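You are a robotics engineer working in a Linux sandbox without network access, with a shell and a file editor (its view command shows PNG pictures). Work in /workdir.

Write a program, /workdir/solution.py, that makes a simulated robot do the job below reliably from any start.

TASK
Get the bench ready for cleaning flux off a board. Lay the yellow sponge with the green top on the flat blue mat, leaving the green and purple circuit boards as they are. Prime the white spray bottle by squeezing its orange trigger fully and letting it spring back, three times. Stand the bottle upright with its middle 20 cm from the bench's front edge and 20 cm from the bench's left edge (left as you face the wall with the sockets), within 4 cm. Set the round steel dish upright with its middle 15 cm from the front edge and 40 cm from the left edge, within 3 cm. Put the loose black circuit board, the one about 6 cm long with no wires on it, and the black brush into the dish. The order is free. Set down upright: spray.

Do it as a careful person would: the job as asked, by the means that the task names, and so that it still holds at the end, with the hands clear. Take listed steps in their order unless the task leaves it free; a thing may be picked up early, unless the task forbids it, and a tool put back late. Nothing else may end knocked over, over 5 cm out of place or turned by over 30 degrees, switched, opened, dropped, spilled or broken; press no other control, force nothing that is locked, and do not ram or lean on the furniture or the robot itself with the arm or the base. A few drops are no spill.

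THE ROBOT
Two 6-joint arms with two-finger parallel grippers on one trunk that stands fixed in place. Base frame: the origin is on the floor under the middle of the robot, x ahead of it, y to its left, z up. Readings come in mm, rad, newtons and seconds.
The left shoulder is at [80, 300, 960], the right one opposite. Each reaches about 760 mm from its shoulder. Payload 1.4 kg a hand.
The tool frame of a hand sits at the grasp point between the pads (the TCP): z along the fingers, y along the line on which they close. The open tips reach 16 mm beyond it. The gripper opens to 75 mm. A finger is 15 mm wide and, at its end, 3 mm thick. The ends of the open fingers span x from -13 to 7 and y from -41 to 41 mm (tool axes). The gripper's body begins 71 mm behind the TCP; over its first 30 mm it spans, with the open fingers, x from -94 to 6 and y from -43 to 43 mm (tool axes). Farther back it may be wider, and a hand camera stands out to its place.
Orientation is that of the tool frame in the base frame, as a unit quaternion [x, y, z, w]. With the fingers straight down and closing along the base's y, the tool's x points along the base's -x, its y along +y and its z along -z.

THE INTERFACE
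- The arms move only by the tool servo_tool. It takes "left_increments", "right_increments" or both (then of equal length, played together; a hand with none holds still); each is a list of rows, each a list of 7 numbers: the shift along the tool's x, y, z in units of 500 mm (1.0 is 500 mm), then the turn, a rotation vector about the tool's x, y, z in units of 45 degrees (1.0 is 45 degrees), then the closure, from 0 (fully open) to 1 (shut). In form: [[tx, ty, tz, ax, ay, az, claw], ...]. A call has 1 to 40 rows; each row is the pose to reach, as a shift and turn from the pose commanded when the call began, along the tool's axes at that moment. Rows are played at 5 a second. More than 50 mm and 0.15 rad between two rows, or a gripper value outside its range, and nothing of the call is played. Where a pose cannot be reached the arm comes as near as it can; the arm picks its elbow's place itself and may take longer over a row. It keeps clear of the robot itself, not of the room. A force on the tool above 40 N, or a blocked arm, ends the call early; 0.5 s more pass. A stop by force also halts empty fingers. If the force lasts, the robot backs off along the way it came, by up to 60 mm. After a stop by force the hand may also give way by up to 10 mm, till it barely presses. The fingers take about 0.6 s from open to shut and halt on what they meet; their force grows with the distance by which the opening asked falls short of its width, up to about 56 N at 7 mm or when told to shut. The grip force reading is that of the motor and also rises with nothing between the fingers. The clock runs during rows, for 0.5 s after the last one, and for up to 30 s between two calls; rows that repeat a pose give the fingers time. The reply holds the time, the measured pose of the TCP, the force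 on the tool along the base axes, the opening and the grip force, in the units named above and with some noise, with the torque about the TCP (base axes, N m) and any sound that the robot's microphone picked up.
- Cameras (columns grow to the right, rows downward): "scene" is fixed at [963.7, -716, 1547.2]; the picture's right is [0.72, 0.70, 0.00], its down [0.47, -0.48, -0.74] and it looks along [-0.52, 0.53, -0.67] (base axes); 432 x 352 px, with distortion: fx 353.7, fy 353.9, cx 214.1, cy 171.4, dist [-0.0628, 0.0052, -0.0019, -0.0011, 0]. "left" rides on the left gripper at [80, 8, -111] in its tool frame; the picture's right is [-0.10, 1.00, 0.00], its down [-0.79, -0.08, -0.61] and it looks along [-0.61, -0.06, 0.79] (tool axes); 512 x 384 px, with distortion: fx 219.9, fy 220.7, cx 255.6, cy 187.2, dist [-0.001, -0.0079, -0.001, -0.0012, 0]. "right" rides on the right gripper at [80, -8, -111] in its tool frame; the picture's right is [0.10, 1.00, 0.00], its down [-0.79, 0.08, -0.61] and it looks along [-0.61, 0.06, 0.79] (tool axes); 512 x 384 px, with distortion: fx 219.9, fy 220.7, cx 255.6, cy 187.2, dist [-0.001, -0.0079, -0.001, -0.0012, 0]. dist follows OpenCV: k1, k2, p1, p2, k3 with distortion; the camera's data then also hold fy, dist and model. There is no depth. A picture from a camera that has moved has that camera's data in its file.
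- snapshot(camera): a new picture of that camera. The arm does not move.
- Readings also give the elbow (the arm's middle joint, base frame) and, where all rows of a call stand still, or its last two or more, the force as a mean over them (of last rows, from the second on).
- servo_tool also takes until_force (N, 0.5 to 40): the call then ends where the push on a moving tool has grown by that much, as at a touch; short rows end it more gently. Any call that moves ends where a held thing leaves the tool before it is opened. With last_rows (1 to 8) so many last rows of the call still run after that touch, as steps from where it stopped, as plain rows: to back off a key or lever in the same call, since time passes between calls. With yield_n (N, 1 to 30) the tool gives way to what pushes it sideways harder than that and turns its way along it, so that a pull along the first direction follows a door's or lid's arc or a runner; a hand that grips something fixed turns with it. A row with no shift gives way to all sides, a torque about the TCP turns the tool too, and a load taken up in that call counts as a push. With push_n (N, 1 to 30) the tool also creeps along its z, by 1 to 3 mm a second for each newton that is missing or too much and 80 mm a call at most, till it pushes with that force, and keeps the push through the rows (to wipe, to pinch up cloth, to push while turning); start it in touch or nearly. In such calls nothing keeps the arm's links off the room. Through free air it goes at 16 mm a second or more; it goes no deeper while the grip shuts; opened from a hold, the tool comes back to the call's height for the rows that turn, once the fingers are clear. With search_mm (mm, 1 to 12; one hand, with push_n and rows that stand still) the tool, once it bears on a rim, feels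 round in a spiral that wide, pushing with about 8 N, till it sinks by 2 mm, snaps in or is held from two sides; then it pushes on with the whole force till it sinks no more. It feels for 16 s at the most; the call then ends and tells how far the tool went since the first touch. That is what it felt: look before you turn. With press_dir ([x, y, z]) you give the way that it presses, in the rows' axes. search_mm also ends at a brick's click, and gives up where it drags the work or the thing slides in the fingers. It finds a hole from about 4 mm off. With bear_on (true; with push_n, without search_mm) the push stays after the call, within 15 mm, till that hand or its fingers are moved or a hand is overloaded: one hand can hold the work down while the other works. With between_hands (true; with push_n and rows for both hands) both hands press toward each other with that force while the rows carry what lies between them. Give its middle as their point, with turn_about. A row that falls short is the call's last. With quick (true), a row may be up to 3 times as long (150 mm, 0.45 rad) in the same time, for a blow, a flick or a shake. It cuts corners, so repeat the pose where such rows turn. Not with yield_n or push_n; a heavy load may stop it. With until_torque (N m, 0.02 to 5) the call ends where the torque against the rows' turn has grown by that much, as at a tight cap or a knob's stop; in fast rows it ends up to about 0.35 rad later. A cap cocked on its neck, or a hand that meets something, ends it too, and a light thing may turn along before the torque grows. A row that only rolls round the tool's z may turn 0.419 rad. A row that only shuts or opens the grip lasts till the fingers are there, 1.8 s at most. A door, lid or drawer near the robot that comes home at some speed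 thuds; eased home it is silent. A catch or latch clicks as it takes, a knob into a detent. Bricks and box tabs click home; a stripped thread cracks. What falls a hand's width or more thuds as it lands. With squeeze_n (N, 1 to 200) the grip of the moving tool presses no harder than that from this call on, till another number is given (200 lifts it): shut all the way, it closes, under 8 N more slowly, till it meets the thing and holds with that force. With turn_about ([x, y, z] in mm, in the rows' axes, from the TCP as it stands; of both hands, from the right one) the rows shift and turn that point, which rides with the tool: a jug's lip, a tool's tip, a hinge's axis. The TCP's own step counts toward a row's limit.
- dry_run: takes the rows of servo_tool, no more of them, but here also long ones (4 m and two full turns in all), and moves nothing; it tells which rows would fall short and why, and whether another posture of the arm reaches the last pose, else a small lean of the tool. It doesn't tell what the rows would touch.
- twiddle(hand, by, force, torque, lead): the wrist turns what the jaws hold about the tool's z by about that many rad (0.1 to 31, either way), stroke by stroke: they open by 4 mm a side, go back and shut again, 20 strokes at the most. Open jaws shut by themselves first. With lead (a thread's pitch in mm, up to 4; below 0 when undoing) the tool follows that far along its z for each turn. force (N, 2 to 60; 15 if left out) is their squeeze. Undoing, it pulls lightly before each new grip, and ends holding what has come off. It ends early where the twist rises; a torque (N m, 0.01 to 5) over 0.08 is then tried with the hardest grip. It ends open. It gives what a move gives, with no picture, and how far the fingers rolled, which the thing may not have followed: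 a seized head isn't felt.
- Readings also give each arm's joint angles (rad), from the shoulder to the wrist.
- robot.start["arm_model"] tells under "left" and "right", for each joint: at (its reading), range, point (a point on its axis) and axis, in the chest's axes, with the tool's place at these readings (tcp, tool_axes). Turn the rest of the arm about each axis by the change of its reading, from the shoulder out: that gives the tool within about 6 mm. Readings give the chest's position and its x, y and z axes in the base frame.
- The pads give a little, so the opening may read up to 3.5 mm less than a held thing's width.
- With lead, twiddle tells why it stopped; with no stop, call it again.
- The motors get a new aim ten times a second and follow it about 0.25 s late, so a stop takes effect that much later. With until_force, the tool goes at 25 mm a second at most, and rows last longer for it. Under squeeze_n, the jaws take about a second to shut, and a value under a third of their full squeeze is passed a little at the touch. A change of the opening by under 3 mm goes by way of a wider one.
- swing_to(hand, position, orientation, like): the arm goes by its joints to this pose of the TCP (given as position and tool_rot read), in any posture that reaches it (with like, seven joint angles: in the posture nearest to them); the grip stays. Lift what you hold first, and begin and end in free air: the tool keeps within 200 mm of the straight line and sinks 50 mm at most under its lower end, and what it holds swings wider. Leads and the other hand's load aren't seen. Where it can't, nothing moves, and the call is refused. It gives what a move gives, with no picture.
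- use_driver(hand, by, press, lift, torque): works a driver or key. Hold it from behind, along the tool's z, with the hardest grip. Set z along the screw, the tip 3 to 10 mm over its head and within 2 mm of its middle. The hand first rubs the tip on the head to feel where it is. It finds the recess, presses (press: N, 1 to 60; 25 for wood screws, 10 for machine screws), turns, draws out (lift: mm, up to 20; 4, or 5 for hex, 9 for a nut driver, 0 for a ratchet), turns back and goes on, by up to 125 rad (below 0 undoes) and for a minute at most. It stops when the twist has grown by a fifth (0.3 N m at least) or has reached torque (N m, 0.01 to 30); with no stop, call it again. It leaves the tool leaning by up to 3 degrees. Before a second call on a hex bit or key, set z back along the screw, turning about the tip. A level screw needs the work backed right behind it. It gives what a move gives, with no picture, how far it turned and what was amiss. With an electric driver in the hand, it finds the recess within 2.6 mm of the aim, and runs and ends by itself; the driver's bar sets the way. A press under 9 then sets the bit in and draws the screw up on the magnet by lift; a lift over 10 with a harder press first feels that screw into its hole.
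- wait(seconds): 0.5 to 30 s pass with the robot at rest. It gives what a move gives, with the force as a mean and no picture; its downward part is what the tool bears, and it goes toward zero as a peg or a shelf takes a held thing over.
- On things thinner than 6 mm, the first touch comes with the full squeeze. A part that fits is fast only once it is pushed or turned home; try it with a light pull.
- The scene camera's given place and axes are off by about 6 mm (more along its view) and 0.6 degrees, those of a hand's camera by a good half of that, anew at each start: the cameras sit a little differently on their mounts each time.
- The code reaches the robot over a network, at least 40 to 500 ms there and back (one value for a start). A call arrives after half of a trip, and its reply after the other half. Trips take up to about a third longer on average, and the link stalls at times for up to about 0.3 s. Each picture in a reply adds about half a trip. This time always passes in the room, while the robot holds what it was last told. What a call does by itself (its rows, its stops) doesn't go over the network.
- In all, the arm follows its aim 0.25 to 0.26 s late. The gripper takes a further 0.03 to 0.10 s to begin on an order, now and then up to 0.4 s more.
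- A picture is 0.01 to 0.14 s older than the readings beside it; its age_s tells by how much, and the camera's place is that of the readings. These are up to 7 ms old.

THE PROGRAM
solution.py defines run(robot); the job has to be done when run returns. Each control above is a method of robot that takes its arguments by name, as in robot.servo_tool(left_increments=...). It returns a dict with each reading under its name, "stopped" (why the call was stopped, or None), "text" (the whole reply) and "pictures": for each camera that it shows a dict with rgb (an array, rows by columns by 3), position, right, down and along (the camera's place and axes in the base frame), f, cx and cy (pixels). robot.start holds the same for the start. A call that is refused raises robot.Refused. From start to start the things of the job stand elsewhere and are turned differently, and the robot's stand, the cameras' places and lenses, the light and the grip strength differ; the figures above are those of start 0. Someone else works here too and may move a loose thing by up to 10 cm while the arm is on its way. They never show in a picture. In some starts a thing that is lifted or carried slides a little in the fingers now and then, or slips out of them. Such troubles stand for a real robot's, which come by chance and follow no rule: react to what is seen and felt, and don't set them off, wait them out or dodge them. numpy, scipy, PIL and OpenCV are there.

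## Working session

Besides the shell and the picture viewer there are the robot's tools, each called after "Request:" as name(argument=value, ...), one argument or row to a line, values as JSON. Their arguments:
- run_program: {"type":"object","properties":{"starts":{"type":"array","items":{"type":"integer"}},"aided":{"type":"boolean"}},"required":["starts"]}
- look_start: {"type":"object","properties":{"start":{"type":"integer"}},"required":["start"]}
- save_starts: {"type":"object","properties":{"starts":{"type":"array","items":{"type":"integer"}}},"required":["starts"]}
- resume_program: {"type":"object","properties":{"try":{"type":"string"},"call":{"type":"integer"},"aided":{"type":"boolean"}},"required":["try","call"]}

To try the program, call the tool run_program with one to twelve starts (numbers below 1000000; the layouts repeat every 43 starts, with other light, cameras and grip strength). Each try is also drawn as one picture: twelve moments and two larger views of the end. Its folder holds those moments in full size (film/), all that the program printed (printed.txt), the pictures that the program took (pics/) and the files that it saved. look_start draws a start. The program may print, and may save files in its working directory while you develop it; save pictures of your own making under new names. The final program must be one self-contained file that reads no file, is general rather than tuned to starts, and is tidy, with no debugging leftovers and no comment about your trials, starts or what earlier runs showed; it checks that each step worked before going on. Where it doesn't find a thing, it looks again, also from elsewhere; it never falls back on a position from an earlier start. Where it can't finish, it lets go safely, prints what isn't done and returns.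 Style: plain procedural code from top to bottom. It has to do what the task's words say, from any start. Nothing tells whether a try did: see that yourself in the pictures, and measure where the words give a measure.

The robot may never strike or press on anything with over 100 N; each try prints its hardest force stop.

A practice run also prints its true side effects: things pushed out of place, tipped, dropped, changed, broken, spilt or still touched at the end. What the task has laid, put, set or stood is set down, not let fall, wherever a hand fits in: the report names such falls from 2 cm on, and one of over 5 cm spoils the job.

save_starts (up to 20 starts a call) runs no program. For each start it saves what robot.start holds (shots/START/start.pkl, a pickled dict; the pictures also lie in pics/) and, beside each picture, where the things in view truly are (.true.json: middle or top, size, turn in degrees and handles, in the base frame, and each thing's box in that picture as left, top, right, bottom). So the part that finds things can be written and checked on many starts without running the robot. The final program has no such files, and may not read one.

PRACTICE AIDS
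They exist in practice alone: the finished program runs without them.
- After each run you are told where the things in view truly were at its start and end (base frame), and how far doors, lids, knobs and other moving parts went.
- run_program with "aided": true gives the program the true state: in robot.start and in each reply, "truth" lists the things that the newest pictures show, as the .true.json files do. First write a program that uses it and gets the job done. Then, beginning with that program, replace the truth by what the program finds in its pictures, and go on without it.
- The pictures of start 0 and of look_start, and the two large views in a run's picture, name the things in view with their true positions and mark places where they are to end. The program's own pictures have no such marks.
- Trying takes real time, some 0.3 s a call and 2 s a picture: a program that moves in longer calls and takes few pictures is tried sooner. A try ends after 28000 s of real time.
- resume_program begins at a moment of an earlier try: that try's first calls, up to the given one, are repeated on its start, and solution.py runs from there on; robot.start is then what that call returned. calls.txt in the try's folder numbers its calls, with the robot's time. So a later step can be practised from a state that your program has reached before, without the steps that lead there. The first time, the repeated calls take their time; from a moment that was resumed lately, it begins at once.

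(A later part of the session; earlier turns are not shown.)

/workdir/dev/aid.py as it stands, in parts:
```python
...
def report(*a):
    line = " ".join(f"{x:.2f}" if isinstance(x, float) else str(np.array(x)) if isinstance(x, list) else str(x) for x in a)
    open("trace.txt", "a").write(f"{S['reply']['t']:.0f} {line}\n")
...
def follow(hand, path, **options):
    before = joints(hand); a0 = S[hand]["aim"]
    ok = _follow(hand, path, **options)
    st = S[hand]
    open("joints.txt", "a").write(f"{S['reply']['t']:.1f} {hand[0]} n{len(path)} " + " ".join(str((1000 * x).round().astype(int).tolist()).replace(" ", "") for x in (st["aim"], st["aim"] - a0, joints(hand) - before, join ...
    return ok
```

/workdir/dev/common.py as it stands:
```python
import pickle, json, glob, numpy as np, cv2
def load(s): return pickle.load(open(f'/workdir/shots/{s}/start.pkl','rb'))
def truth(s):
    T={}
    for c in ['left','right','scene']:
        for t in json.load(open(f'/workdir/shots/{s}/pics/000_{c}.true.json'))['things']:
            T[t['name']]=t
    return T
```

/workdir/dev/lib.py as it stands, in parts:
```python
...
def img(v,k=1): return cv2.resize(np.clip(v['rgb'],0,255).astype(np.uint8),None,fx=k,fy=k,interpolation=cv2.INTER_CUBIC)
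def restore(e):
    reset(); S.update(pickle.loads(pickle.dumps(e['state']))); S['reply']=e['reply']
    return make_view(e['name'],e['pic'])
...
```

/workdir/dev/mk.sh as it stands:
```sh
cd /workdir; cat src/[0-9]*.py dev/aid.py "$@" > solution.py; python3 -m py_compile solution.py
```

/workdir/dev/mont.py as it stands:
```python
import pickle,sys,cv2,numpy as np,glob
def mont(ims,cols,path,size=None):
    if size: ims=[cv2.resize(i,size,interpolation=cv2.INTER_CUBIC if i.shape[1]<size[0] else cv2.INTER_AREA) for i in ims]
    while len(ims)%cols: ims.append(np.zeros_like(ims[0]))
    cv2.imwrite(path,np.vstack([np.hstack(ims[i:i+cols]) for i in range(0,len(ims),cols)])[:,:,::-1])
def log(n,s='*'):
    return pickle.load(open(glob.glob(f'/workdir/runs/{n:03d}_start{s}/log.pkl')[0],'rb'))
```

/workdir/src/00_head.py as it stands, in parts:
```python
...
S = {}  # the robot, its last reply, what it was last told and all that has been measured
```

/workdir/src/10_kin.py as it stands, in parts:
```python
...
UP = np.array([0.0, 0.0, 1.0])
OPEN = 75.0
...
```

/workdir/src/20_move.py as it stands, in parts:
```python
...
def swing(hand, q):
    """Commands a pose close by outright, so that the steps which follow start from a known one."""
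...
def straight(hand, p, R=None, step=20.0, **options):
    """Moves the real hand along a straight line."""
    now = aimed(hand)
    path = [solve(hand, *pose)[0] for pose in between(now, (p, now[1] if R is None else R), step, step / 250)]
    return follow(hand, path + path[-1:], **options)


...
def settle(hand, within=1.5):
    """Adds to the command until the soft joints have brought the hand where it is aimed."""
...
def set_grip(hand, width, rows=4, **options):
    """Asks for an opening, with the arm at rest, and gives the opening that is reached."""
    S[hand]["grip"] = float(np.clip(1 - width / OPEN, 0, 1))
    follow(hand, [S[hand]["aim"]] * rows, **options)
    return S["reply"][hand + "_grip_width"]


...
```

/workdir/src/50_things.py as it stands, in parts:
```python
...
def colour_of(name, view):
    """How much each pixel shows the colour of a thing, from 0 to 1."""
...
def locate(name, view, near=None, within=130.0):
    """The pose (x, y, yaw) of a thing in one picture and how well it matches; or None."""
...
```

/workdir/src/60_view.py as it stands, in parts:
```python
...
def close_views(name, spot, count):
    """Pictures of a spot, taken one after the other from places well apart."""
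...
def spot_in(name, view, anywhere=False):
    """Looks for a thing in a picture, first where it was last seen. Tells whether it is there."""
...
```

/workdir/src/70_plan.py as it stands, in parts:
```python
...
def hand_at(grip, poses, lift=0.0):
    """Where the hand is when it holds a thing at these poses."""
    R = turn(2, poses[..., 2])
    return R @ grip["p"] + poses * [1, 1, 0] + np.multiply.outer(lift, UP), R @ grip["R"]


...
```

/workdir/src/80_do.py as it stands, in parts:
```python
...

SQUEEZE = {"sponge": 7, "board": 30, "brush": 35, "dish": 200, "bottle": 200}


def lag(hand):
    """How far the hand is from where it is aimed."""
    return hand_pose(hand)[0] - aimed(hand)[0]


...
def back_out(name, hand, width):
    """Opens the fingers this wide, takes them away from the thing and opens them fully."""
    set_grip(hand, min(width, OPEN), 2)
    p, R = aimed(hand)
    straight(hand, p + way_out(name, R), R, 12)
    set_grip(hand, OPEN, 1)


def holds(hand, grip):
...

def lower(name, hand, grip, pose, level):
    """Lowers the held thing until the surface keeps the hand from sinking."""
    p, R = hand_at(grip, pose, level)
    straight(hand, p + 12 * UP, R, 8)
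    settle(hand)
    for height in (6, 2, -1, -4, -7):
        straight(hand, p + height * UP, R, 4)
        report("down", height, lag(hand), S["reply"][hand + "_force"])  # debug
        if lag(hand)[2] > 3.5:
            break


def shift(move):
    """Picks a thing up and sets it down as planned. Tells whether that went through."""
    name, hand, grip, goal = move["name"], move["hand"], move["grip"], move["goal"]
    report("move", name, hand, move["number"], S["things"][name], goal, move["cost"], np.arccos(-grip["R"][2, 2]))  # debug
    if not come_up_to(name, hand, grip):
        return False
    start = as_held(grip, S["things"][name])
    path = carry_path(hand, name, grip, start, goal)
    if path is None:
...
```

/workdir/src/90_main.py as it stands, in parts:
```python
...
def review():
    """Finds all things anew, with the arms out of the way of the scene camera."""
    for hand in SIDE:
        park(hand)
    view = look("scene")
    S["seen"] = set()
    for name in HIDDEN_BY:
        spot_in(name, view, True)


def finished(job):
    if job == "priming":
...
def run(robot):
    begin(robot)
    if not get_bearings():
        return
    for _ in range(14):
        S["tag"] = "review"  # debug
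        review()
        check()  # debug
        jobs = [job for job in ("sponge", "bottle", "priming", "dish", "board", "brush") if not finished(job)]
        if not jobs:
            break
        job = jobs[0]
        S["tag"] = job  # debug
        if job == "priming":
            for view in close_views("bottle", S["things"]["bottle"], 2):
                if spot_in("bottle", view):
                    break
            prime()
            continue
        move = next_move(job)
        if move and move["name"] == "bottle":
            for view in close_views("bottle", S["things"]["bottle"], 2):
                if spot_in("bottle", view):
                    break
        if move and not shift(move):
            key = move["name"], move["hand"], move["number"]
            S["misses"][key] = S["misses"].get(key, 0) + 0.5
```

```bash
cd /workdir/runs/009_start10; cut -c1-160 trace.txt | head -44; awk '$1>140 && $1<300' joints.txt | cut -d' ' -f1-3,5- | head -60; awk '$1>300' joints.txt | sed -n '1~12p' | head -12
```

```text
122 calibration left 456 0.33 0.94
122 calibration right 441 0.19 0.59
122 check bottle [-3.  1.] z912 t0 | dish [-3.  3.] z821 t0 | board [-0. -1.] z806 t0 | brush [-1.  2.] z805 t7 | sponge [-1.  3.] z816 tNone
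122 move sponge left 30 [433.4 -41.8   2. ] [604.9  91.5   3.3] 5.11 0.55
149 hover sponge [ 0.7 -5.6 -0. ]
152 in [-0.6  0.4 -1.6]
155 in [0.6 1.6 1.7]
161 in [ 2.5 -0.9  6.3]
165 grip 51.90 4.30 [ 0.9 -0.  -1.2]
183 carried True 46.80 [0.5 0.  2.3]
187 down 6 [ 0.2 -0.9  5.9] [-1.4  0.1 -0.2]
199 check bottle [-3.  0.] z912 t0 | dish [-3.  2.] z821 t0 | board [-0. -1.] z806 t0 | brush [-1.  2.] z805 t7 | sponge [1. 2.] z820 tNone
209 move bottle left 6 [408.5 165.4   2.9] [480.5  97.5   1.8] 0.66 0.80
230 hover bottle [ 0.8 -3.2 -0.1]
234 in [1.3 0.3 5.2]
240 in [-2.  -1.1  6.5]
243 in [ 0.   0.5 -1. ]
245 grip 23.50 51.30 [ 0.3  0.4 -1. ]
260 carried True 23.50 [ 0.1 -0.7 -0.2]
268 down 6 [-1.1 -1.1  1.3] [ 5.9 -1.5 -2.5]
270 down 2 [-1.7 -1.9  2.5] [ 6.5 -0.7 -3.1]
271 down -1 [-2.1 -1.4  4.3] [ 7.  -0.4 -2.6]
282 check bottle unseen | bottle [4. 1.] z912 t0 | dish [-3.  2.] z821 t0 | board [-0. -2.] z806 t0 | brush [-1.  1.] z805 t7 | sponge [1. 2.] z820 tNone
293 move bottle left 6 [479.4  97.9   2. ] [480.5  97.5   1.8] 0.52 0.80
310 hover bottle [-8.5 -2.3 -2.7]
314 in [-3.6  3.6 -0.2]
321 in [ 0.6  1.  -7.8]
328 blocked [ 0.7 -0.6 14.1]
339 check bottle unseen | bottle [-5. -2.] z912 t0 | dish [-3.  3.] z821 t0 | board [-0. -2.] z806 t0 | brush [-1.  2.] z805 t7 | sponge [0. 2.] z820 tNone
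350 move bottle left 7 [479.6  98.    2. ] [480.5  97.5   1.8] 0.54 1.00
366 hover bottle [ 0.1 -3.4 -0.1]
372 in [-1.7  0.3 -2. ]
377 in [-0.6 -0.6  1.7]
384 in [-2.3  1.3  7.5]
391 grip 23.80 50.90 [ 0.1 -0.7 -2. ]
404 carried True 23.80 [-1.9  0.2 -5.7]
411 down 6 [ 1.8 -0.7  6.7] [ 5.3 -0.9 -3.2]
423 check bottle unseen | bottle [-9.  8.] z912 t0 | dish [-3.  2.] z821 t0 | board [-0. -1.] z806 t0 | brush [-1.  2.] z805 t7 | sponge [0. 2.] z820 tNone
434 move bottle left 7 [492.5  90.9   2. ] [480.5  97.5   1.8] 0.52 1.00
448 hover bottle [ 0.1 -3.9 -0.1]
453 in [ 0.8 -0.3 -1. ]
455 in [ 0.2 -1.3  1.1]
459 in [-0.1  1.1 -2.2]
462 grip 23.70 50.90 [ 1.1 -0.9 -0.7]
148.6 l n45 [1399,995,-348,-820,-227,-419] [1405,986,-347,-828,-221,-416] [2,-1,3,-1,-1,0] [-2,10,8,6,-6,5] [0,0,0,0,0,0] [-1.0,-0.5,-0.4]
150.8 l n1 [0,0,0,0,0,0] [0,0,0,0,0,0] [2,-1,3,-1,-1,0] [-2,10,8,6,-6,5] [0,0,0,0,0,0] [-1.0,-0.5,-0.4]
152.2 l n2 [10,27,-18,-10,3,6] [7,32,-24,-3,1,6] [-1,5,-3,6,-3,0] [2,10,-8,-6,0,5] [0,0,0,0,0,0] [-0.6,0.4,-1.6]
153.5 l n2 [0,0,0,0,0,0] [0,-2,0,-9,0,0] [-1,3,-3,-3,-3,0] [2,10,-8,-6,0,5] [1,-5,3,-6,3,0] [1.1,-1.0,0.1]
155.3 l n4 [7,51,27,-80,3,6] [5,39,41,-84,9,8] [-2,-9,10,-7,3,2] [2,10,8,-6,6,5] [1,-5,3,-6,3,0] [0.6,1.6,1.7]
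156.5 l n2 [0,0,0,0,0,0] [6,10,0,-2,4,0] [4,1,10,-9,7,2] [2,10,8,-6,6,5] [3,5,-7,2,1,-2] [-1.4,0.2,-3.0]
157.8 l n2 [0,0,0,0,0,0] [0,2,-10,11,0,0] [4,3,0,2,7,2] [2,10,8,-6,6,5] [0,4,-18,11,-6,-4] [-1.1,-0.0,-1.7]
159.2 l n2 [0,0,0,0,0,0] [-2,0,-2,2,-7,-3] [2,3,-2,4,0,-1] [2,10,8,-6,6,5] [-4,1,-18,9,-13,-7] [-1.0,-0.2,-1.1]
161.1 l n5 [6,58,15,-75,3,6] [2,49,4,-67,0,2] [-3,-6,-13,11,-3,-5] [2,10,8,-6,6,5] [-4,1,-18,9,-13,-7] [2.5,-0.9,6.3]
162.3 l n2 [0,0,0,0,0,0] [1,8,12,-12,0,0] [-2,2,-1,-1,-3,-5] [2,10,8,-6,6,5] [-1,8,-5,-2,-9,-2] [0.6,0.2,-0.4]
165.0 l n2 [0,0,0,0,0,0] [0,2,0,-3,0,1] [-2,4,-1,-4,-3,-4] [2,10,8,-6,6,5] [-1,8,-5,-2,-9,-2] [0.9,-0.0,-1.2]
166.9 l n4 [-1,-23,-27,51,0,0] [0,-10,-42,66,0,-1] [-1,17,-15,11,-3,-4] [1,-10,-8,6,6,4] [-1,8,-5,-2,-9,-2] [0.6,0.0,-4.3]
168.2 l n2 [0,0,0,0,0,0] [0,-21,14,-14,1,8] [-1,-4,-1,-3,-2,4] [1,-10,-8,6,6,4] [1,-10,10,-13,-6,2] [1.2,-0.8,2.6]
169.4 l n2 [0,0,0,0,0,0] [2,0,2,0,2,0] [1,-4,1,-3,0,4] [1,-10,-8,6,6,4] [2,-6,11,-10,-4,-2] [0.2,-0.9,1.9]
177.6 l n32 [-287,390,-790,443,529,905] [-286,396,-800,447,529,896] [2,3,-9,1,0,-6] [-2,10,-8,6,6,5] [2,-6,11,-10,-4,-2] [0.9,-1.5,1.5]
178.9 l n2 [0,0,0,0,0,0] [-4,0,39,-11,0,8] [-2,3,30,-10,0,2] [-2,10,-8,6,6,5] [0,-8,21,-11,-4,4] [-3.6,2.9,-10.3]
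180.2 l n2 [0,0,0,0,0,0] [0,-4,-19,-1,-2,0] [-2,-1,11,-11,-2,2] [-2,10,-8,6,6,5] [2,-11,-9,-1,-5,2] [0.7,0.5,-1.9]
181.5 l n2 [0,0,0,0,0,0] [2,0,0,3,0,0] [0,-1,11,-8,-2,2] [-2,10,-8,6,6,5] [4,-9,-20,11,-3,-1] [-0.4,-0.3,-2.1]
182.8 l n2 [0,0,0,0,0,0] [0,0,-16,12,4,0] [0,-1,-5,4,2,2] [-2,10,-8,6,6,5] [4,-8,-31,19,-1,-3] [0.5,0.0,2.3]
185.1 l n4 [0,-2,84,-81,0,0] [2,-7,98,-87,0,0] [2,-6,9,-2,2,2] [-1,6,8,-6,6,5] [4,-8,-31,19,-1,-3] [-1.2,-0.3,0.7]
186.6 l n3 [0,2,20,-22,0,0] [0,0,5,-12,0,0] [2,-8,-6,8,2,2] [-1,9,8,-6,6,5] [4,-8,-31,19,-1,-3] [0.2,-0.9,5.9]
188.2 l n2 [0,0,0,0,0,0] [0,0,0,-2,0,0] [2,-8,-6,6,2,2] [-1,9,8,-6,6,5] [4,-8,-31,19,-1,-3] [0.7,-1.1,6.1]
190.5 l n7 [13,-67,-112,182,6,12] [14,-69,-121,185,3,6] [3,-10,-15,9,0,-4] [2,-10,-8,6,6,5] [4,-8,-31,19,-1,-3] [0.6,-2.1,10.0]
191.6 l n1 [0,0,0,0,0,0] [0,0,0,0,0,0] [3,-10,-15,9,0,-4] [2,-10,-8,6,6,5] [4,-8,-31,19,-1,-3] [0.6,-2.1,10.0]
198.7 l n28 [-1147,-1430,1149,411,-316,-516] [-1154,-1425,1168,402,-319,-517] [-5,-6,3,0,-4,-5] [-2,-10,8,6,-6,-5] [0,0,0,0,0,0] [-1.0,-0.3,0.0]
209.4 r n25 [1553,752,-705,-479,-167,-186] [1562,746,-695,-482,-166,-175] [2,-12,15,0,-1,3] [2,10,-8,-6,-6,-5] [0,0,0,0,0,0] [-3.2,-1.7,-0.3]
216.9 r n25 [-1553,-752,705,479,167,186] [-1549,-744,691,477,169,187] [6,-4,1,-2,1,4] [-2,-10,8,6,6,5] [0,0,0,0,0,0] [0.7,0.9,0.3]
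225.7 l n35 [1173,60,112,-627,178,145] [1187,71,104,-620,185,159] [9,4,0,6,3,9] [-2,10,8,6,-6,5] [0,0,0,0,0,0] [-1.7,-2.3,-1.9]
227.0 l n2 [0,0,0,0,0,0] [-14,-2,2,-2,-5,-9] [-5,2,2,4,-2,0] [-2,10,8,6,-6,5] [-9,-4,0,-6,-3,-9] [-0.3,1.4,-1.9]
228.3 l n2 [0,0,0,0,0,0] [2,2,0,0,0,0] [-3,4,2,4,-2,0] [-2,10,8,6,-6,5] [-5,-7,-1,-10,-1,-9] [-0.3,0.7,-2.5]
229.6 l n2 [0,0,0,0,0,0] [0,-2,0,-5,0,0] [-3,2,2,-1,-2,0] [-2,10,8,6,-6,5] [-2,-11,-3,-14,1,-9] [0.4,0.4,-1.2]
232.6 l n1 [0,0,0,0,0,0] [2,-3,4,-4,0,0] [-1,-1,6,-5,-2,0] [-2,10,8,6,-6,5] [-2,-11,-3,-14,1,-9] [0.1,-0.2,-1.3]
233.9 l n2 [6,20,11,-30,4,5] [5,7,8,-40,7,0] [-2,-13,2,-15,1,-4] [2,10,8,-6,3,5] [-2,-11,-3,-14,1,-9] [1.3,0.3,5.2]
235.1 l n2 [0,0,0,0,0,0] [1,23,2,6,1,0] [-1,10,4,-9,2,-4] [2,10,8,-6,3,5] [-1,2,-5,0,0,-5] [2.1,-0.2,-3.3]
236.4 l n2 [0,0,0,0,0,0] [0,-2,-3,10,-1,2] [-1,8,1,1,1,-2] [2,10,8,-6,3,5] [0,-8,-9,9,-2,-1] [0.4,0.4,-3.0]
237.7 l n2 [0,0,0,0,0,0] [2,-4,-2,0,0,0] [1,4,-1,1,1,-2] [2,10,8,-6,3,5] [1,-15,-11,7,-3,2] [0.1,-0.2,-1.0]
239.6 l n5 [-23,87,47,-136,-16,-17] [-21,70,38,-127,-20,-14] [4,-13,-10,11,-3,1] [-2,10,8,-6,-6,-5] [1,-15,-11,7,-3,2] [-2.0,-1.1,6.5]
240.9 l n2 [0,0,0,0,0,0] [-7,11,11,-11,-1,-2] [-3,-2,1,0,-4,-1] [-2,10,8,-6,-6,-5] [-3,-2,-1,-3,0,1] [-0.1,0.7,0.1]
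243.1 l n7 [-19,102,25,-129,-13,-14] [-19,103,29,-134,-14,-12] [-3,-1,5,-5,-5,0] [-2,10,8,-6,-6,-5] [-3,-2,-1,-3,0,1] [0.0,0.5,-1.0]
244.8 l n2 [0,0,0,0,0,0] [0,1,-1,0,0,0] [-3,0,4,-5,-5,0] [-2,10,8,-6,-6,-5] [-3,-2,-1,-3,0,1] [0.3,0.4,-1.0]
246.6 l n4 [-1,-1,-62,64,0,0] [-2,9,-46,94,-2,0] [-5,10,21,25,-6,1] [-2,7,-8,6,-6,-5] [-3,-2,-1,-3,0,1] [-7.6,4.3,-14.9]
247.8 l n2 [0,0,0,0,0,0] [4,4,-19,5,2,0] [-1,14,2,30,-4,1] [-2,7,-8,6,-6,-5] [2,-12,-22,-29,7,0] [-5.2,1.9,-9.7]
249.1 l n2 [0,0,0,0,0,0] [2,-2,0,-10,1,-2] [1,12,2,20,-3,-1] [-2,7,-8,6,-6,-5] [3,-26,-23,-59,11,-1] [-3.6,0.7,-7.7]
250.4 l n2 [0,0,0,0,0,0] [-2,-14,-2,-11,4,-2] [-1,-2,0,9,1,-3] [-2,7,-8,6,-6,-5] [2,-39,-25,-79,15,1] [-1.5,1.3,-0.5]
255.9 l n23 [-134,573,-707,432,-796,-990] [-133,562,-701,388,-754,-982] [0,-13,6,-35,43,4] [-2,10,-8,6,-6,-5] [2,-39,-25,-79,15,1] [8.2,4.0,4.1]
257.2 l n2 [0,0,0,0,0,0] [-2,16,-18,42,-37,-5] [-2,3,-12,7,6,-1] [-2,10,-8,6,-6,-5] [2,-25,-31,-44,-28,-4] [1.5,1.2,1.8]
258.4 l n2 [0,0,0,0,0,0] [0,0,11,-11,-3,-4] [-2,3,-1,-4,3,-5] [-2,10,-8,6,-6,-5] [3,-28,-19,-51,-34,-3] [1.9,0.8,-0.8]
259.8 l n2 [0,0,0,0,0,0] [4,-2,0,4,0,0] [2,1,-1,0,3,-5] [-2,10,-8,6,-6,-5] [5,-31,-18,-47,-37,1] [0.1,-0.7,-0.2]
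261.6 l n2 [0,-2,20,-17,0,0] [0,0,22,-20,0,0] [2,3,1,-3,3,-5] [-2,5,8,-6,-6,-5] [5,-31,-18,-47,-37,1] [0.4,-0.7,-1.9]
262.9 l n2 [0,0,0,0,0,0] [-2,0,0,0,-2,5] [0,3,1,-3,1,0] [-2,5,8,-6,-6,-5] [2,-34,-19,-44,-40,6] [0.5,-0.2,-1.8]
264.1 l n2 [0,0,0,0,0,0] [0,0,0,2,0,0] [0,3,1,-1,1,0] [-2,5,8,-6,-6,-5] [2,-38,-21,-41,-41,6] [0.1,-0.1,-1.9]
265.4 l n2 [0,0,0,0,0,0] [-2,0,2,-3,-9,-1] [-2,3,3,-4,-8,-1] [-2,5,8,-6,-6,-5] [1,-41,-22,-41,-42,5] [0.1,-0.5,-1.7]
266.6 l n2 [0,0,0,0,0,0] [2,0,0,1,0,0] [0,3,3,-3,-8,-1] [-2,5,8,-6,-6,-5] [3,-44,-26,-37,-34,6] [-0.5,-1.3,-1.8]
268.1 l n3 [0,-3,28,-25,0,0] [0,-5,19,-15,0,0] [0,1,-6,8,-8,-1] [-2,-1,8,-6,-6,-5] [3,-44,-26,-37,-34,6] [-1.1,-1.1,1.3]
269.5 l n2 [0,-2,18,-17,0,0] [2,-2,14,-12,0,0] [2,1,-10,12,-8,-1] [-2,-4,8,-6,-6,-5] [3,-44,-26,-37,-34,6] [-1.7,-1.9,2.5]
270.7 l n2 [0,-1,13,-12,0,0] [0,-5,12,-9,2,0] [2,-3,-12,16,-6,-1] [-1,-6,8,-6,-6,-4] [3,-44,-26,-37,-34,6] [-2.1,-1.4,4.3]
272.0 l n2 [0,0,0,0,0,0] [0,-23,-1,-32,-17,0] [2,-26,-13,-16,-23,-1] [-1,-6,8,-6,-6,-4] [3,-44,-26,-37,-34,6] [1.7,-5.3,18.7]
274.7 l n9 [-134,-42,-192,337,-55,-159] [-131,-61,-203,315,-63,-152] [6,-45,-24,-39,-31,6] [-2,-8,-8,6,-6,-5] [3,-44,-26,-37,-34,6] [2.5,-7.6,30.5]
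276.2 l n1 [0,0,0,0,0,0] [0,0,-3,1,0,0] [6,-45,-27,-38,-31,6] [-2,-8,-8,6,-6,-5] [3,-44,-26,-37,-34,6] [2.6,-7.7,31.4]
282.3 l n22 [-868,-790,687,161,698,1030] [-869,-752,717,196,735,1028] [4,-7,3,-2,5,4] [-2,-10,8,6,6,5] [0,0,0,0,0,0] [-0.4,-0.4,0.2]
304.8 l n20 [181,253,1303,1066,934,-865] [891,675,-523,-322,-634,-856] [887,688,-534,-320,-638,-863] [-1,4,-6,0,1,-1] [2,10,-8,-6,-6,-5] [0,0,0,0,0,0] [1.6,0.4,0.3]
322.4 l n2 [267,260,1433,873,976,-771] [0,0,0,0,0,0] [7,-2,1,-7,12,11] [2,16,3,-2,1,-2] [2,10,8,-6,6,5] [4,1,-6,3,3,2] [0.9,-0.7,-7.4]
363.6 l n2 [90,122,1616,769,741,-843] [0,0,0,0,0,0] [5,2,-2,-14,-5,-3] [1,0,-2,-6,-4,-5] [2,10,-8,-6,-6,-5] [4,2,0,-8,-1,2] [1.1,-0.8,1.5]
384.2 l n7 [256,238,1683,450,844,-656] [70,65,12,-129,45,74] [68,47,0,-106,42,61] [-1,-13,-14,30,-1,-16] [2,10,8,-6,6,5] [0,-14,-19,15,-3,-11] [-2.3,1.3,7.5]
401.5 l n2 [235,316,1497,676,748,-820] [0,0,0,0,0,0] [2,0,0,2,2,0] [1,7,-12,3,-4,-6] [-2,10,-8,6,-6,-5] [0,-24,-33,-46,-44,-4] [1.7,-1.4,1.2]
434.0 r n25 [945,439,948,1037,2014,438] [1654,861,-878,-351,446,447] [1657,871,-897,-335,444,454] [3,3,-9,12,-3,4] [2,10,-8,-6,6,5] [0,0,0,0,0,0] [-2.2,0.7,-0.0]
464.6 l n2 [265,287,1558,521,849,-648] [0,0,0,0,0,0] [0,-2,0,-2,2,2] [0,13,11,25,13,2] [2,2,-8,6,6,5] [1,-16,-14,-35,-12,2] [-4.6,3.1,-13.6]
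482.2 l n2 [235,317,1536,636,748,-820] [0,0,0,0,0,0] [2,-10,-13,-37,-26,0] [1,-8,-32,-25,-27,5] [-2,10,8,-6,-6,-5] [1,-34,-36,-47,-33,11] [6.7,-6.0,19.5]
528.3 l n5 [183,195,1643,596,790,-745] [76,45,40,-151,45,90] [75,42,23,-136,35,82] [0,4,-25,25,-10,-7] [2,10,8,-6,6,5] [2,5,-27,21,-7,-5] [-0.1,-1.2,5.3]
545.7 l n2 [252,253,1598,529,834,-670] [0,0,0,0,0,0] [-2,-2,2,-1,0,-7] [-1,7,-1,9,0,0] [2,2,-8,6,6,5] [-3,-30,-7,-45,-19,-11] [-0.6,0.8,-3.3]
578.0 r n25 [945,439,948,1037,2014,438] [1654,861,-878,-351,446,447] [1665,848,-850,-370,457,465] [6,-17,26,-12,5,11] [2,10,-8,-6,6,5] [0,0,0,0,0,0] [-3.3,-0.1,0.2]
608.0 l n2 [223,244,1667,511,798,-728] [0,0,0,0,0,0] [-2,0,-14,14,0,-7] [0,6,-5,4,3,-2] [2,10,8,-6,6,5] [-1,-21,-12,12,-5,-8] [0.9,0.3,-1.6]
```

```bash
cd /workdir/dev; cat > t3.py <<'E'
from lib import *
L=log(9,10)
print([(i,e['tag'],e['name']) for i,e in enumerate(L)][20:42])
ims=[]
e=[e for e in L if e['tag']=='review'][2];v=restore(e);S['lax']=0.1
print(locate('bottle',v,S['things']['bottle']))
a=img(v);b=(colour_of('bottle',v)*255).astype(np.uint8)[...,None].repeat(3,2);b[v['covered']]//=2;b[v['covered'],2]=120
ims=[cv2.resize(x[40:190,190:390],(512,384),interpolation=cv2.INTER_CUBIC) for x in (a,b)]
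ims+=[img(restore(e)) for e in L if e['name']!='scene' and e['tag'] and e['tag']!='review'][:7]
mont(ims,3,'a.png')
E
python3 t3.py
```

```text
[(20, None, 'scene'), (21, 'review', 'scene'), (22, 'sponge', 'left'), (23, 'held sponge', 'left'), (24, 'left sponge', 'left'), (25, 'review', 'scene'), (26, 'bottle', 'right'), (27, 'bottle', 'left'), (28, 'held bottle', 'left'), (29, 'left bottle', 'left'), (30, 'review', 'scene'), (31, 'bottle', 'right'), (32, 'bottle', 'left'), (33, 'review', 'scene'), (34, 'bottle', 'right'), (35, 'bottle', 'left'), (36, 'held bottle', 'left'), (37, 'left bottle', 'left'), (38, 'review', 'scene'), (39, 'bottle', 'right'), (40, 'bottle', 'left'), (41, 'held bottle', 'left')]
None
```

View /workdir/dev/a.png

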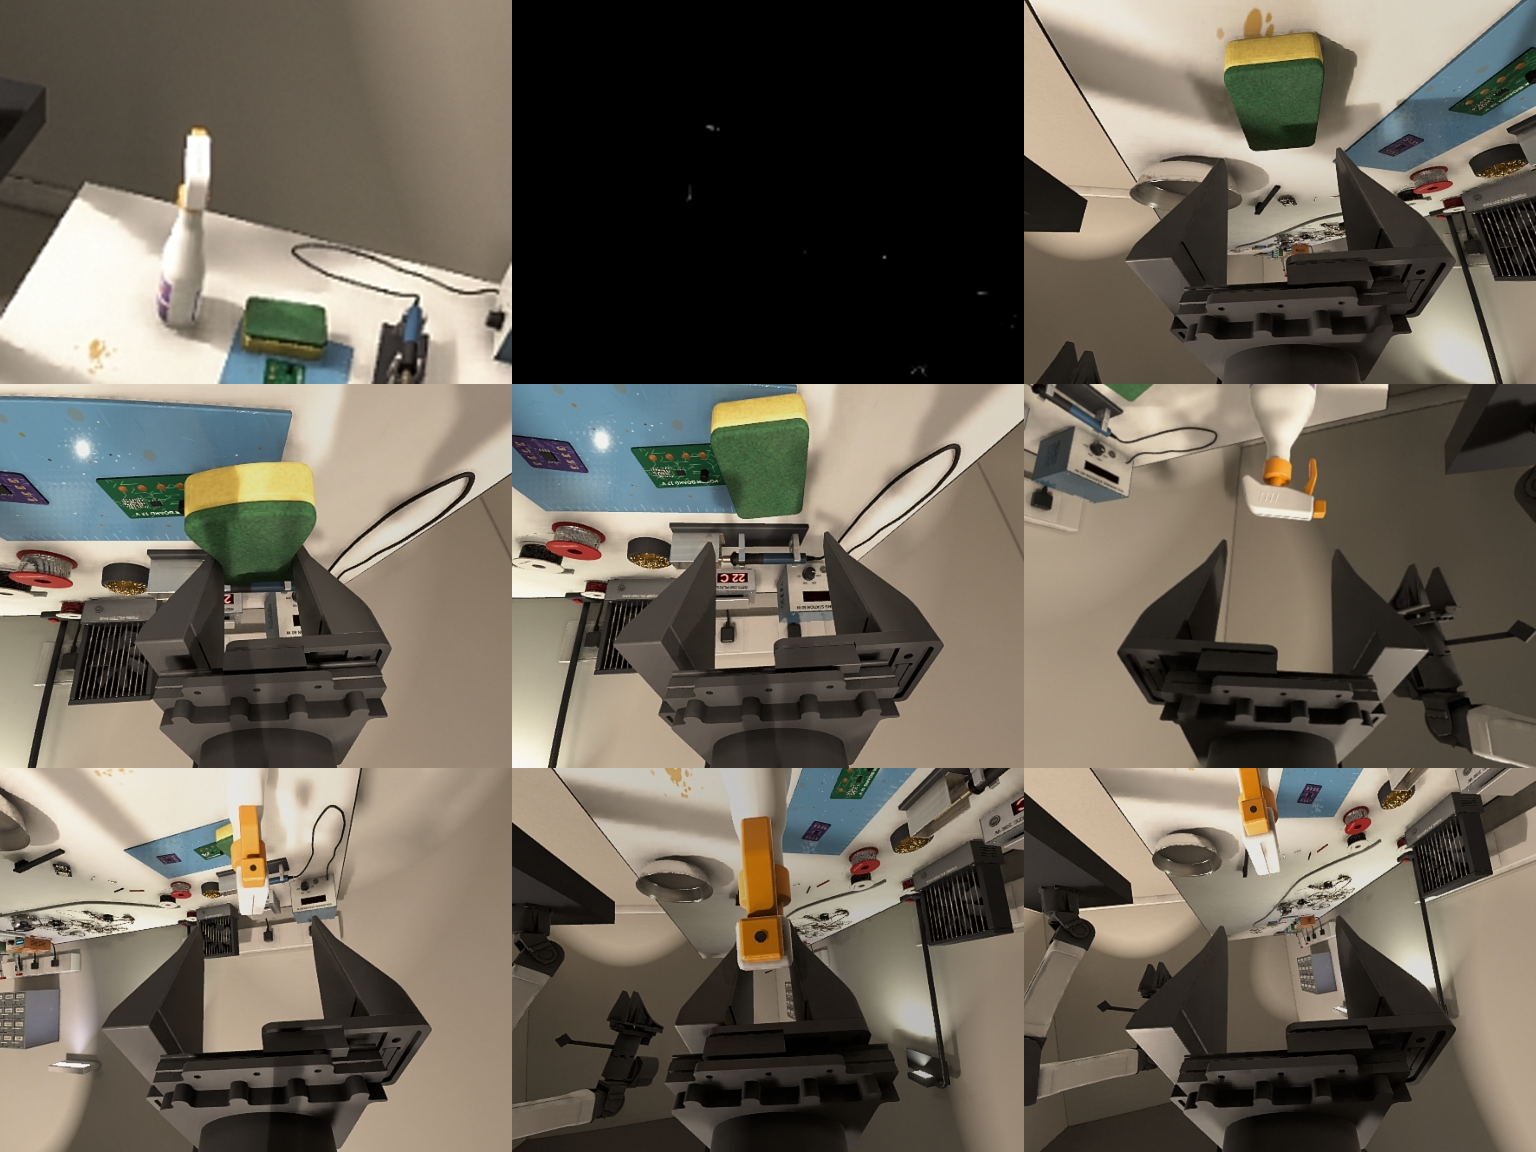

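```bash
cd /workdir; python3 - <<'E'
def sub(f,a,b,c=1):
    s=open(f).read(); assert a in s,(f,a); open(f,'w').write(s.replace(a,b,c))
s=open('src/80_do.py').read()
a=s.index('def lower(');b=s.index('def shift(')
s=s[:a]+'''def lower(name, hand, grip, pose, level):
    """Lowers the held thing until the surface bears it."""
    p, R = hand_at(grip, pose, level)
    straight(hand, p + 8 * UP, R, 8)
    settle(hand)
    report("above", lag(hand), S["reply"][hand + "_force"])  # debug
    follow(hand, [S[hand]["aim"]] * 12, push_n=PRESS[name], press_dir=(-S[hand]["told"][1][2]).tolist())
    report("down", lag(hand), S["reply"][hand + "_force"], S["reply"]["text"][:300].replace("\\n", " "))  # debug
    follow(hand, [S[hand]["aim"]] * 2)  # debug
    report("rest", lag(hand), S["reply"][hand + "_force"])  # debug


'''+s[b:]
s=s.replace('''"bottle": 200}
''','''"bottle": 200}
PRESS = {"sponge": 1, "board": 2, "brush": 2, "dish": 3, "bottle": 5}
''')
s=s.replace('''    set_grip(hand, min(width, OPEN), 2)
''','''    set_grip(hand, min(width, OPEN), 2)
    report("opened", lag(hand), S["reply"][hand + "_force"])  # debug
''')
s=s.replace('''    set_grip(hand, OPEN, 1)
''','''    set_grip(hand, OPEN, 1)
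    swing(hand, S[hand]["aim"])
''')
open('src/80_do.py','w').write(s)
sub('src/90_main.py','''        spot_in(name, view, True)
''','''        spot_in(name, view, True)
    if "bottle" not in S["seen"] and "bottle" in S["things"]:
        any(spot_in("bottle", view) for view in close_views("bottle", S["things"]["bottle"], 2))
''')
sub('src/90_main.py','range(14)','range(9)')
E
sh dev/mk.sh
```

```text
(no output)
```

Request:
run_program(
  starts=[10],
  aided=true,
)

```text
start 10: the program ran to its end; ended at 813 s after 377 calls; force stops 0; side effects: none; picture: runs/010_start10/film.png
truly, at the start (base frame, mm): sponge middle [434.0, -45.0, 816.0]; blue heat-proof board middle [625.0, -20.0, 802.0], turned -90.0 degrees; flux remover spray middle [399.0, 166.0, 912.0], turned -19.0 degrees; flux remover spray trigger middle [370.0, 176.0, 980.0], turned to -0.0 degrees (shut 0.0, open 20.0); bench left corner top [450.0, 70.0, 800.0], turned -90.0 degrees; parts dish middle [364.0, -241.0, 821.0], turned -75.0 degrees; spare controller board middle [553.0, -326.0, 806.0], turned 129.0 degrees; flux brush middle [504.0, -324.0, 805.0], turned -92.0 degrees; purple pasted board middle [615.0, -85.0, 806.0], turned -98.0 degrees
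truly, at the end (base frame, mm): sponge middle [610.0, 90.0, 820.0]; blue heat-proof board middle [625.0, -20.0, 802.0], turned -90.0 degrees; flux remover spray middle [478.0, 122.0, 912.0], turned -82.0 degrees; flux remover spray trigger middle [474.0, 152.0, 980.0], turned to -0.0 degrees (shut 0.0, open 20.0); bench left corner top [450.0, 70.0, 800.0], turned -90.0 degrees; parts dish middle [428.0, -81.0, 821.0], turned -73.0 degrees; spare controller board middle [413.0, -56.0, 820.0], turned -150.0 degrees; flux brush middle [504.0, -324.0, 805.0], turned -92.0 degrees; purple pasted board middle [615.0, -85.0, 806.0], turned -98.0 degrees; M3 screw middle [649.0, -291.0, 803.0], turned -50.0 degrees; green power board middle [625.0, 20.0, 809.0], turned -84.0 degrees; black shrink sleeve middle [695.0, -320.0, 802.0], turned 10.0 degrees
truly, parts that move: flux remover spray trigger turns from 0 (shut) to 20 (open) degrees: -0 at the start, -0 to 20 on the way, -0 at the end; station heat dial turns from -80 (shut) to 80 (open) degrees: -80 at the start, -80 to -80 on the way, -80 at the end; hot plate power key slides from 0 (shut) to 2 (open) mm: -0 at the start, -0 to -0 on the way, -0 at the end; station power key slides from 0 (shut) to 2 (open) mm: -0 at the start, -0 to -0 on the way, -0 at the end
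```

```bash
cd /workdir/runs/010_start10; grep -v ' in \[' trace.txt | cut -c1-330
```

```text
124 calibration left 454 0.29 0.76
124 calibration right 447 0.20 0.59
124 check bottle [-3.  0.] z912 t0 | dish [-3.  2.] z821 t0 | board [-0. -2.] z806 t0 | brush [-1.  1.] z805 t7 | sponge [-0.  3.] z816 tNone
124 move sponge left 30 [433.7 -42.1   2. ] [605.1  91.3   3.3] 4.90 0.55
155 hover sponge [ 1.1 -5.9 -0. ]
174 grip 51.40 4.40 [ 0.5 -0.2 -1.7]
192 carried True 48.30 [-0.7  1.2 -4.8]
198 above [-0.6  0.3  0.7] [-5.9  3.  -0.5]
201 down [  3.5  -1.4 -10.1] [ 2.7 -1.5  4.2] t: 201.1 left_position: [605.2, 87.5, 835.5] left_tool_rot: [-0.071, 0.955, 0.024, 0.286] left_force: [2.7, -1.5, 4.2] left_mean force: [1.49, -1.01, 2.89] left_moment: [0.0, 0.09, 0.01] left_grip_width: 48.7 left_gripper_force: 4.8 left_joint angles: [0.424, 1.07, 0.0, 0.833, 0.733,
202 rest [  3.3  -1.3 -10.5] [ 2.8 -1.5  3.6]
204 opened [ 4.8 -2.1 -7.8] [-2.4  1.4 -0.1]
216 check bottle [-3.  0.] z912 t0 | dish [-3.  2.] z821 t0 | board [-0. -2.] z806 t0 | brush [-1.  1.] z805 t7 | sponge [0. 2.] z820 tNone
227 move bottle left 6 [408.5 164.9   2.9] [480.7  96.5   1.8] 0.67 0.80
247 hover bottle [ 0.3 -2.6 -0.1]
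267 grip 23.90 50.80 [ 0.1 -0.9  0.1]
280 carried True 23.90 [0.9 0.  0.6]
282 above [0.9 0.1 0.5] [ 1.9 -1.6 -3.7]
286 down [ 1.2 -0.4 -3.7] [ 5.5 -0.7  3.5] t: 285.6 left_position: [483.3, 95.4, 1013.9] left_tool_rot: [0.577, 0.714, -0.225, 0.328] left_force: [5.5, -0.7, 3.5] left_mean force: [5.81, -0.78, 2.37] left_moment: [0.37, 0.31, 0.01] left_grip_width: 23.9 left_gripper_force: 50.8 left_joint angles: [0.291, 0.396, 0.0, 1.337, 0.876
287 rest [ 1.2 -0.4 -3.7] [ 5.3 -0.1  2.5]
288 opened [ 7.9 -5.3  1.8] [ 5.1 -1.1  1.8]
310 check bottle [2. 0.] z912 t0 | dish [-3.  2.] z821 t0 | board [-0. -2.] z806 t0 | brush [-1.  1.] z805 t7 | sponge [1. 2.] z820 tNone
313 prime 0.0 left
332 hover bottle [5.2 3.6 0. ]
352 trigger 66 65.60 0.10 [-0.]
353 trigger 62 62.70 4.90 [-0.]
355 stopped: stopped in row 2 (left hand): the held thing left the tool; the commanded pose is now the measured one
356 trigger 58 59.20 6.20 [4.7]
357 trigger 54 55.10 7.40 [11.6]
358 trigger 50 50.40 8.30 [16.9]
360 trigger 40 47.60 50.50 [20.]
362 trigger 54 55.00 6.30 [9.4]
363 trigger 60 61.20 4.80 [1.]
364 trigger 66 66.10 0.30 [-0.]
366 trigger 72 72.40 0.10 [-0.]
367 trigger 66 66.00 0.10 [-0.]
368 trigger 62 62.10 0.20 [-0.]
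370 trigger 58 59.30 5.40 [3.6]
371 trigger 54 54.40 6.40 [10.4]
372 trigger 50 50.50 7.80 [15.4]
374 trigger 40 47.30 50.40 [20.]
375 trigger 54 55.50 6.40 [8.4]
377 trigger 60 60.80 4.50 [0.9]
378 trigger 66 65.90 0.30 [-0.]
380 trigger 72 71.80 0.40 [-0.]
381 trigger 66 66.00 0.10 [-0.]
382 trigger 62 62.20 0.20 [-0.]
384 trigger 58 58.50 4.20 [3.9]
385 stopped: stopped in row 2 (left hand): the held thing left the tool; the commanded pose is now the measured one
386 trigger 54 55.30 5.40 [8.4]
388 trigger 50 50.60 6.70 [14.5]
390 trigger 40 45.80 30.50 [20.]
391 trigger 54 54.00 0.10 [-0.]
392 trigger 60 60.10 0.20 [-0.]
394 trigger 66 65.80 0.10 [-0.]
396 trigger 72 71.90 0.10 [-0.]
397 opened [-1.3 -1.  -5. ] [ 1.1 -0.5 -1.3]
418 check bottle [1. 1.] z912 t0 | dish [-3.  2.] z821 t0 | board [-0. -2.] z806 t0 | brush [-1.  1.] z805 t7 | sponge [0. 2.] z820 tNone
418 move dish right 90 [ 360.9 -238.8    0.1] [429.3 -98.6   0. ] 0.01 0.10
426 hover dish [ 7.1 -0.8  0. ]
447 grip 7.40 50.90 [ 0.6 -4.   3.3]
449 opened [-2.1 -6.3  5.5] [-3.   0.   0.7]
478 check bottle [1. 1.] z912 t0 | dish [-4.  1.] z821 t0 | board [-0. -2.] z806 t0 | brush [-1.  1.] z805 t7 | sponge [0. 2.] z820 tNone
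478 move dish right 100 [ 360.2 -242.3    0.1] [429.3 -98.6   0. ] 0.01 0.10
486 hover dish [ 7.1 -0.1  0. ]
501 grip 4.90 51.00 [ 1.7 -5.9  4.4]
513 carried True 3.20 [-4.9 -7.4  3. ]
520 above [-4.5 -8.6  5.2] [-5.2 -1.5 18.5]
523 down [-2.9 -8.6 10.7] [-5.8 -5.8  6.9] t: 523.0 left_position: [198.0, 419.0, 1059.3] left_tool_rot: [-0.337, 0.925, 0.059, 0.165] left_force: [0.8, -0.4, 0.6] left_mean force: [1.07, -0.17, 0.41] left_moment: [0.07, -0.02, 0.02] left_grip_width: 75.0 left_gripper_force: 0.1 left_joint angles: [-0.716, -0.433, 0.0, 1.834, 1.
524 rest [-2.4 -8.1 11.1] [-7.  -5.1  8.1]
526 opened [ 0.4  9.1 -0.8] [-2.6 -3.   3.3]
557 check bottle [1. 1.] z912 t0 | dish [ 1. -1.] z821 t0 | board [ 0. -2.] z806 t0 | brush [-1.  1.] z805 t7 | sponge [1. 2.] z820 tNone
557 move dish left 70 [ 407.8 -111.1    0. ] [429.3 -98.6   0. ] 0.00 0.10
578 hover dish [ 2.  -3.6  0. ]
596 grip 4.20 50.80 [-4.8 -8.  13.3]
610 carried True 4.40 [ 0.  -1.6 -1.2]
617 above [ 1.1 -0.8  3.5] [-0.8 -0.9  8.2]
621 down [ 0.7 -0.5  3.6] [-3.5  0.1  6. ] t: 620.6 left_position: [411.8, -30.3, 849.1] left_tool_rot: [-0.113, 0.992, -0.058, 0.014] left_force: [-3.5, 0.1, 6.0] left_mean force: [-2.11, -0.83, 6.63] left_moment: [-0.8, -0.1, -0.25] left_grip_width: 4.8 left_gripper_force: 51.3 left_joint angles: [0.661, 0.942, 0.0, 0.974, 1.1
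622 rest [ 1.1 -0.8  3.5] [-2.6 -0.6  6.2]
623 opened [ 6.8 12.7 -8.6] [-0.6 -0.6  3.2]
660 check bottle [1. 1.] z912 t0 | dish [ 0. -2.] z821 t0 | board [-0. -2.] z806 t0 | brush [-1.  2.] z805 t7 | sponge [1. 2.] z820 tNone
660 move board right 330 [ 552.8 -327.6    2.3] [ 443.8 -109.7    3.7] 1.46 0.20
675 hover board [-2.1 -2.6 -0. ]
688 blocked [ 4.6 -0.9 16.5]
690 opened [ 4.6 -0.9 16.5] [ 1.2 -0.3  1.6]
706 check bottle [ 1. -3.] z912 t0 | dish [ 0. -2.] z821 t0 | board [ 0. -2.] z806 t0 | brush [-1.  1.] z805 t7 | sponge [0. 2.] z820 tNone
706 move board right 225 [ 553.  -327.9    2.3] [412.9 -56.1   3.7] 1.51 0.20
723 hover board [-2.  -1.2 -0. ]
746 grip 28.40 29.50 [ 0.3 -0.8 -1.1]
760 carried True 28.40 [-0.3 -0.  -1.3]
767 above [0.2 0.  1.8] [-4.3 -3.   4.9]
770 down [0.7 0.4 2.3] [-3.6 -3.2  4.6] t: 770.5 left_position: [199.0, 418.0, 1060.0] left_tool_rot: [-0.338, 0.925, 0.059, 0.164] left_force: [0.2, 1.2, 0.8] left_mean force: [0.7, 0.05, 0.67] left_moment: [0.04, 0.0, 0.03] left_grip_width: 74.8 left_gripper_force: 0.1 left_joint angles: [-0.707, -0.431, 0.0, 1.831, 1.391, 1.5
772 rest [0.5 0.2 1.5] [-3.1 -3.1  3.8]
773 opened [ 0.2 -0.2 -0.3] [-2.4 -2.6  4.1]
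805 check bottle [1. 1.] z912 t0 | dish [ 1. -0.] z821 t0 | board [-150. -159.] z820 t0 | brush [-1.  1.] z805 t7 | sponge [1. 2.] z820 tNone
805 move board right 315 [ 263.3 -214.7    2.4] [ 444.5 -108.2    3.7] 0.84 0.00
812 hover board [-2.3 66.3 -0.9]
```

```bash
cd /workdir/dev; cat > t3.py <<'E'
from lib import *
L=log(10,10)
print([(i,e['tag'],e['name']) for i,e in enumerate(L)][30:])
ims=[img(restore(e)) for e in L if e['name']!='scene' and e['tag'] in('priming','dish','held dish','left dish','held board','left board')]
print(len(ims))
mont([ims[k] for k in (1,2,3,5,6,8,9,10,11)],3,'a.png')
E
python3 t3.py
```

```text
[(30, 'review', 'scene'), (31, 'review', 'right'), (32, 'priming', 'right'), (33, 'priming', 'left'), (34, 'priming', 'left'), (35, 'priming', 'left'), (36, 'review', 'scene'), (37, 'review', 'right'), (38, 'dish', 'right'), (39, 'review', 'scene'), (40, 'review', 'left'), (41, 'review', 'right'), (42, 'dish', 'right'), (43, 'held dish', 'right'), (44, 'left dish', 'right'), (45, 'review', 'scene'), (46, 'review', 'left'), (47, 'review', 'right'), (48, 'dish', 'left'), (49, 'held dish', 'left'), (50, 'left dish', 'left'), (51, 'review', 'scene'), (52, 'review', 'left'), (53, 'review', 'right'), (54, 'board', 'right'), (55, 'review', 'scene'), (56, 'review', 'left'), (57, 'board', 'right'), (58, 'held board', 'right'), (59, 'left board', 'right'), (60, 'review', 'scene'), (61, 'review', 'left'), (62, 'review', 'right'), (63, 'board', 'right')]
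13
```

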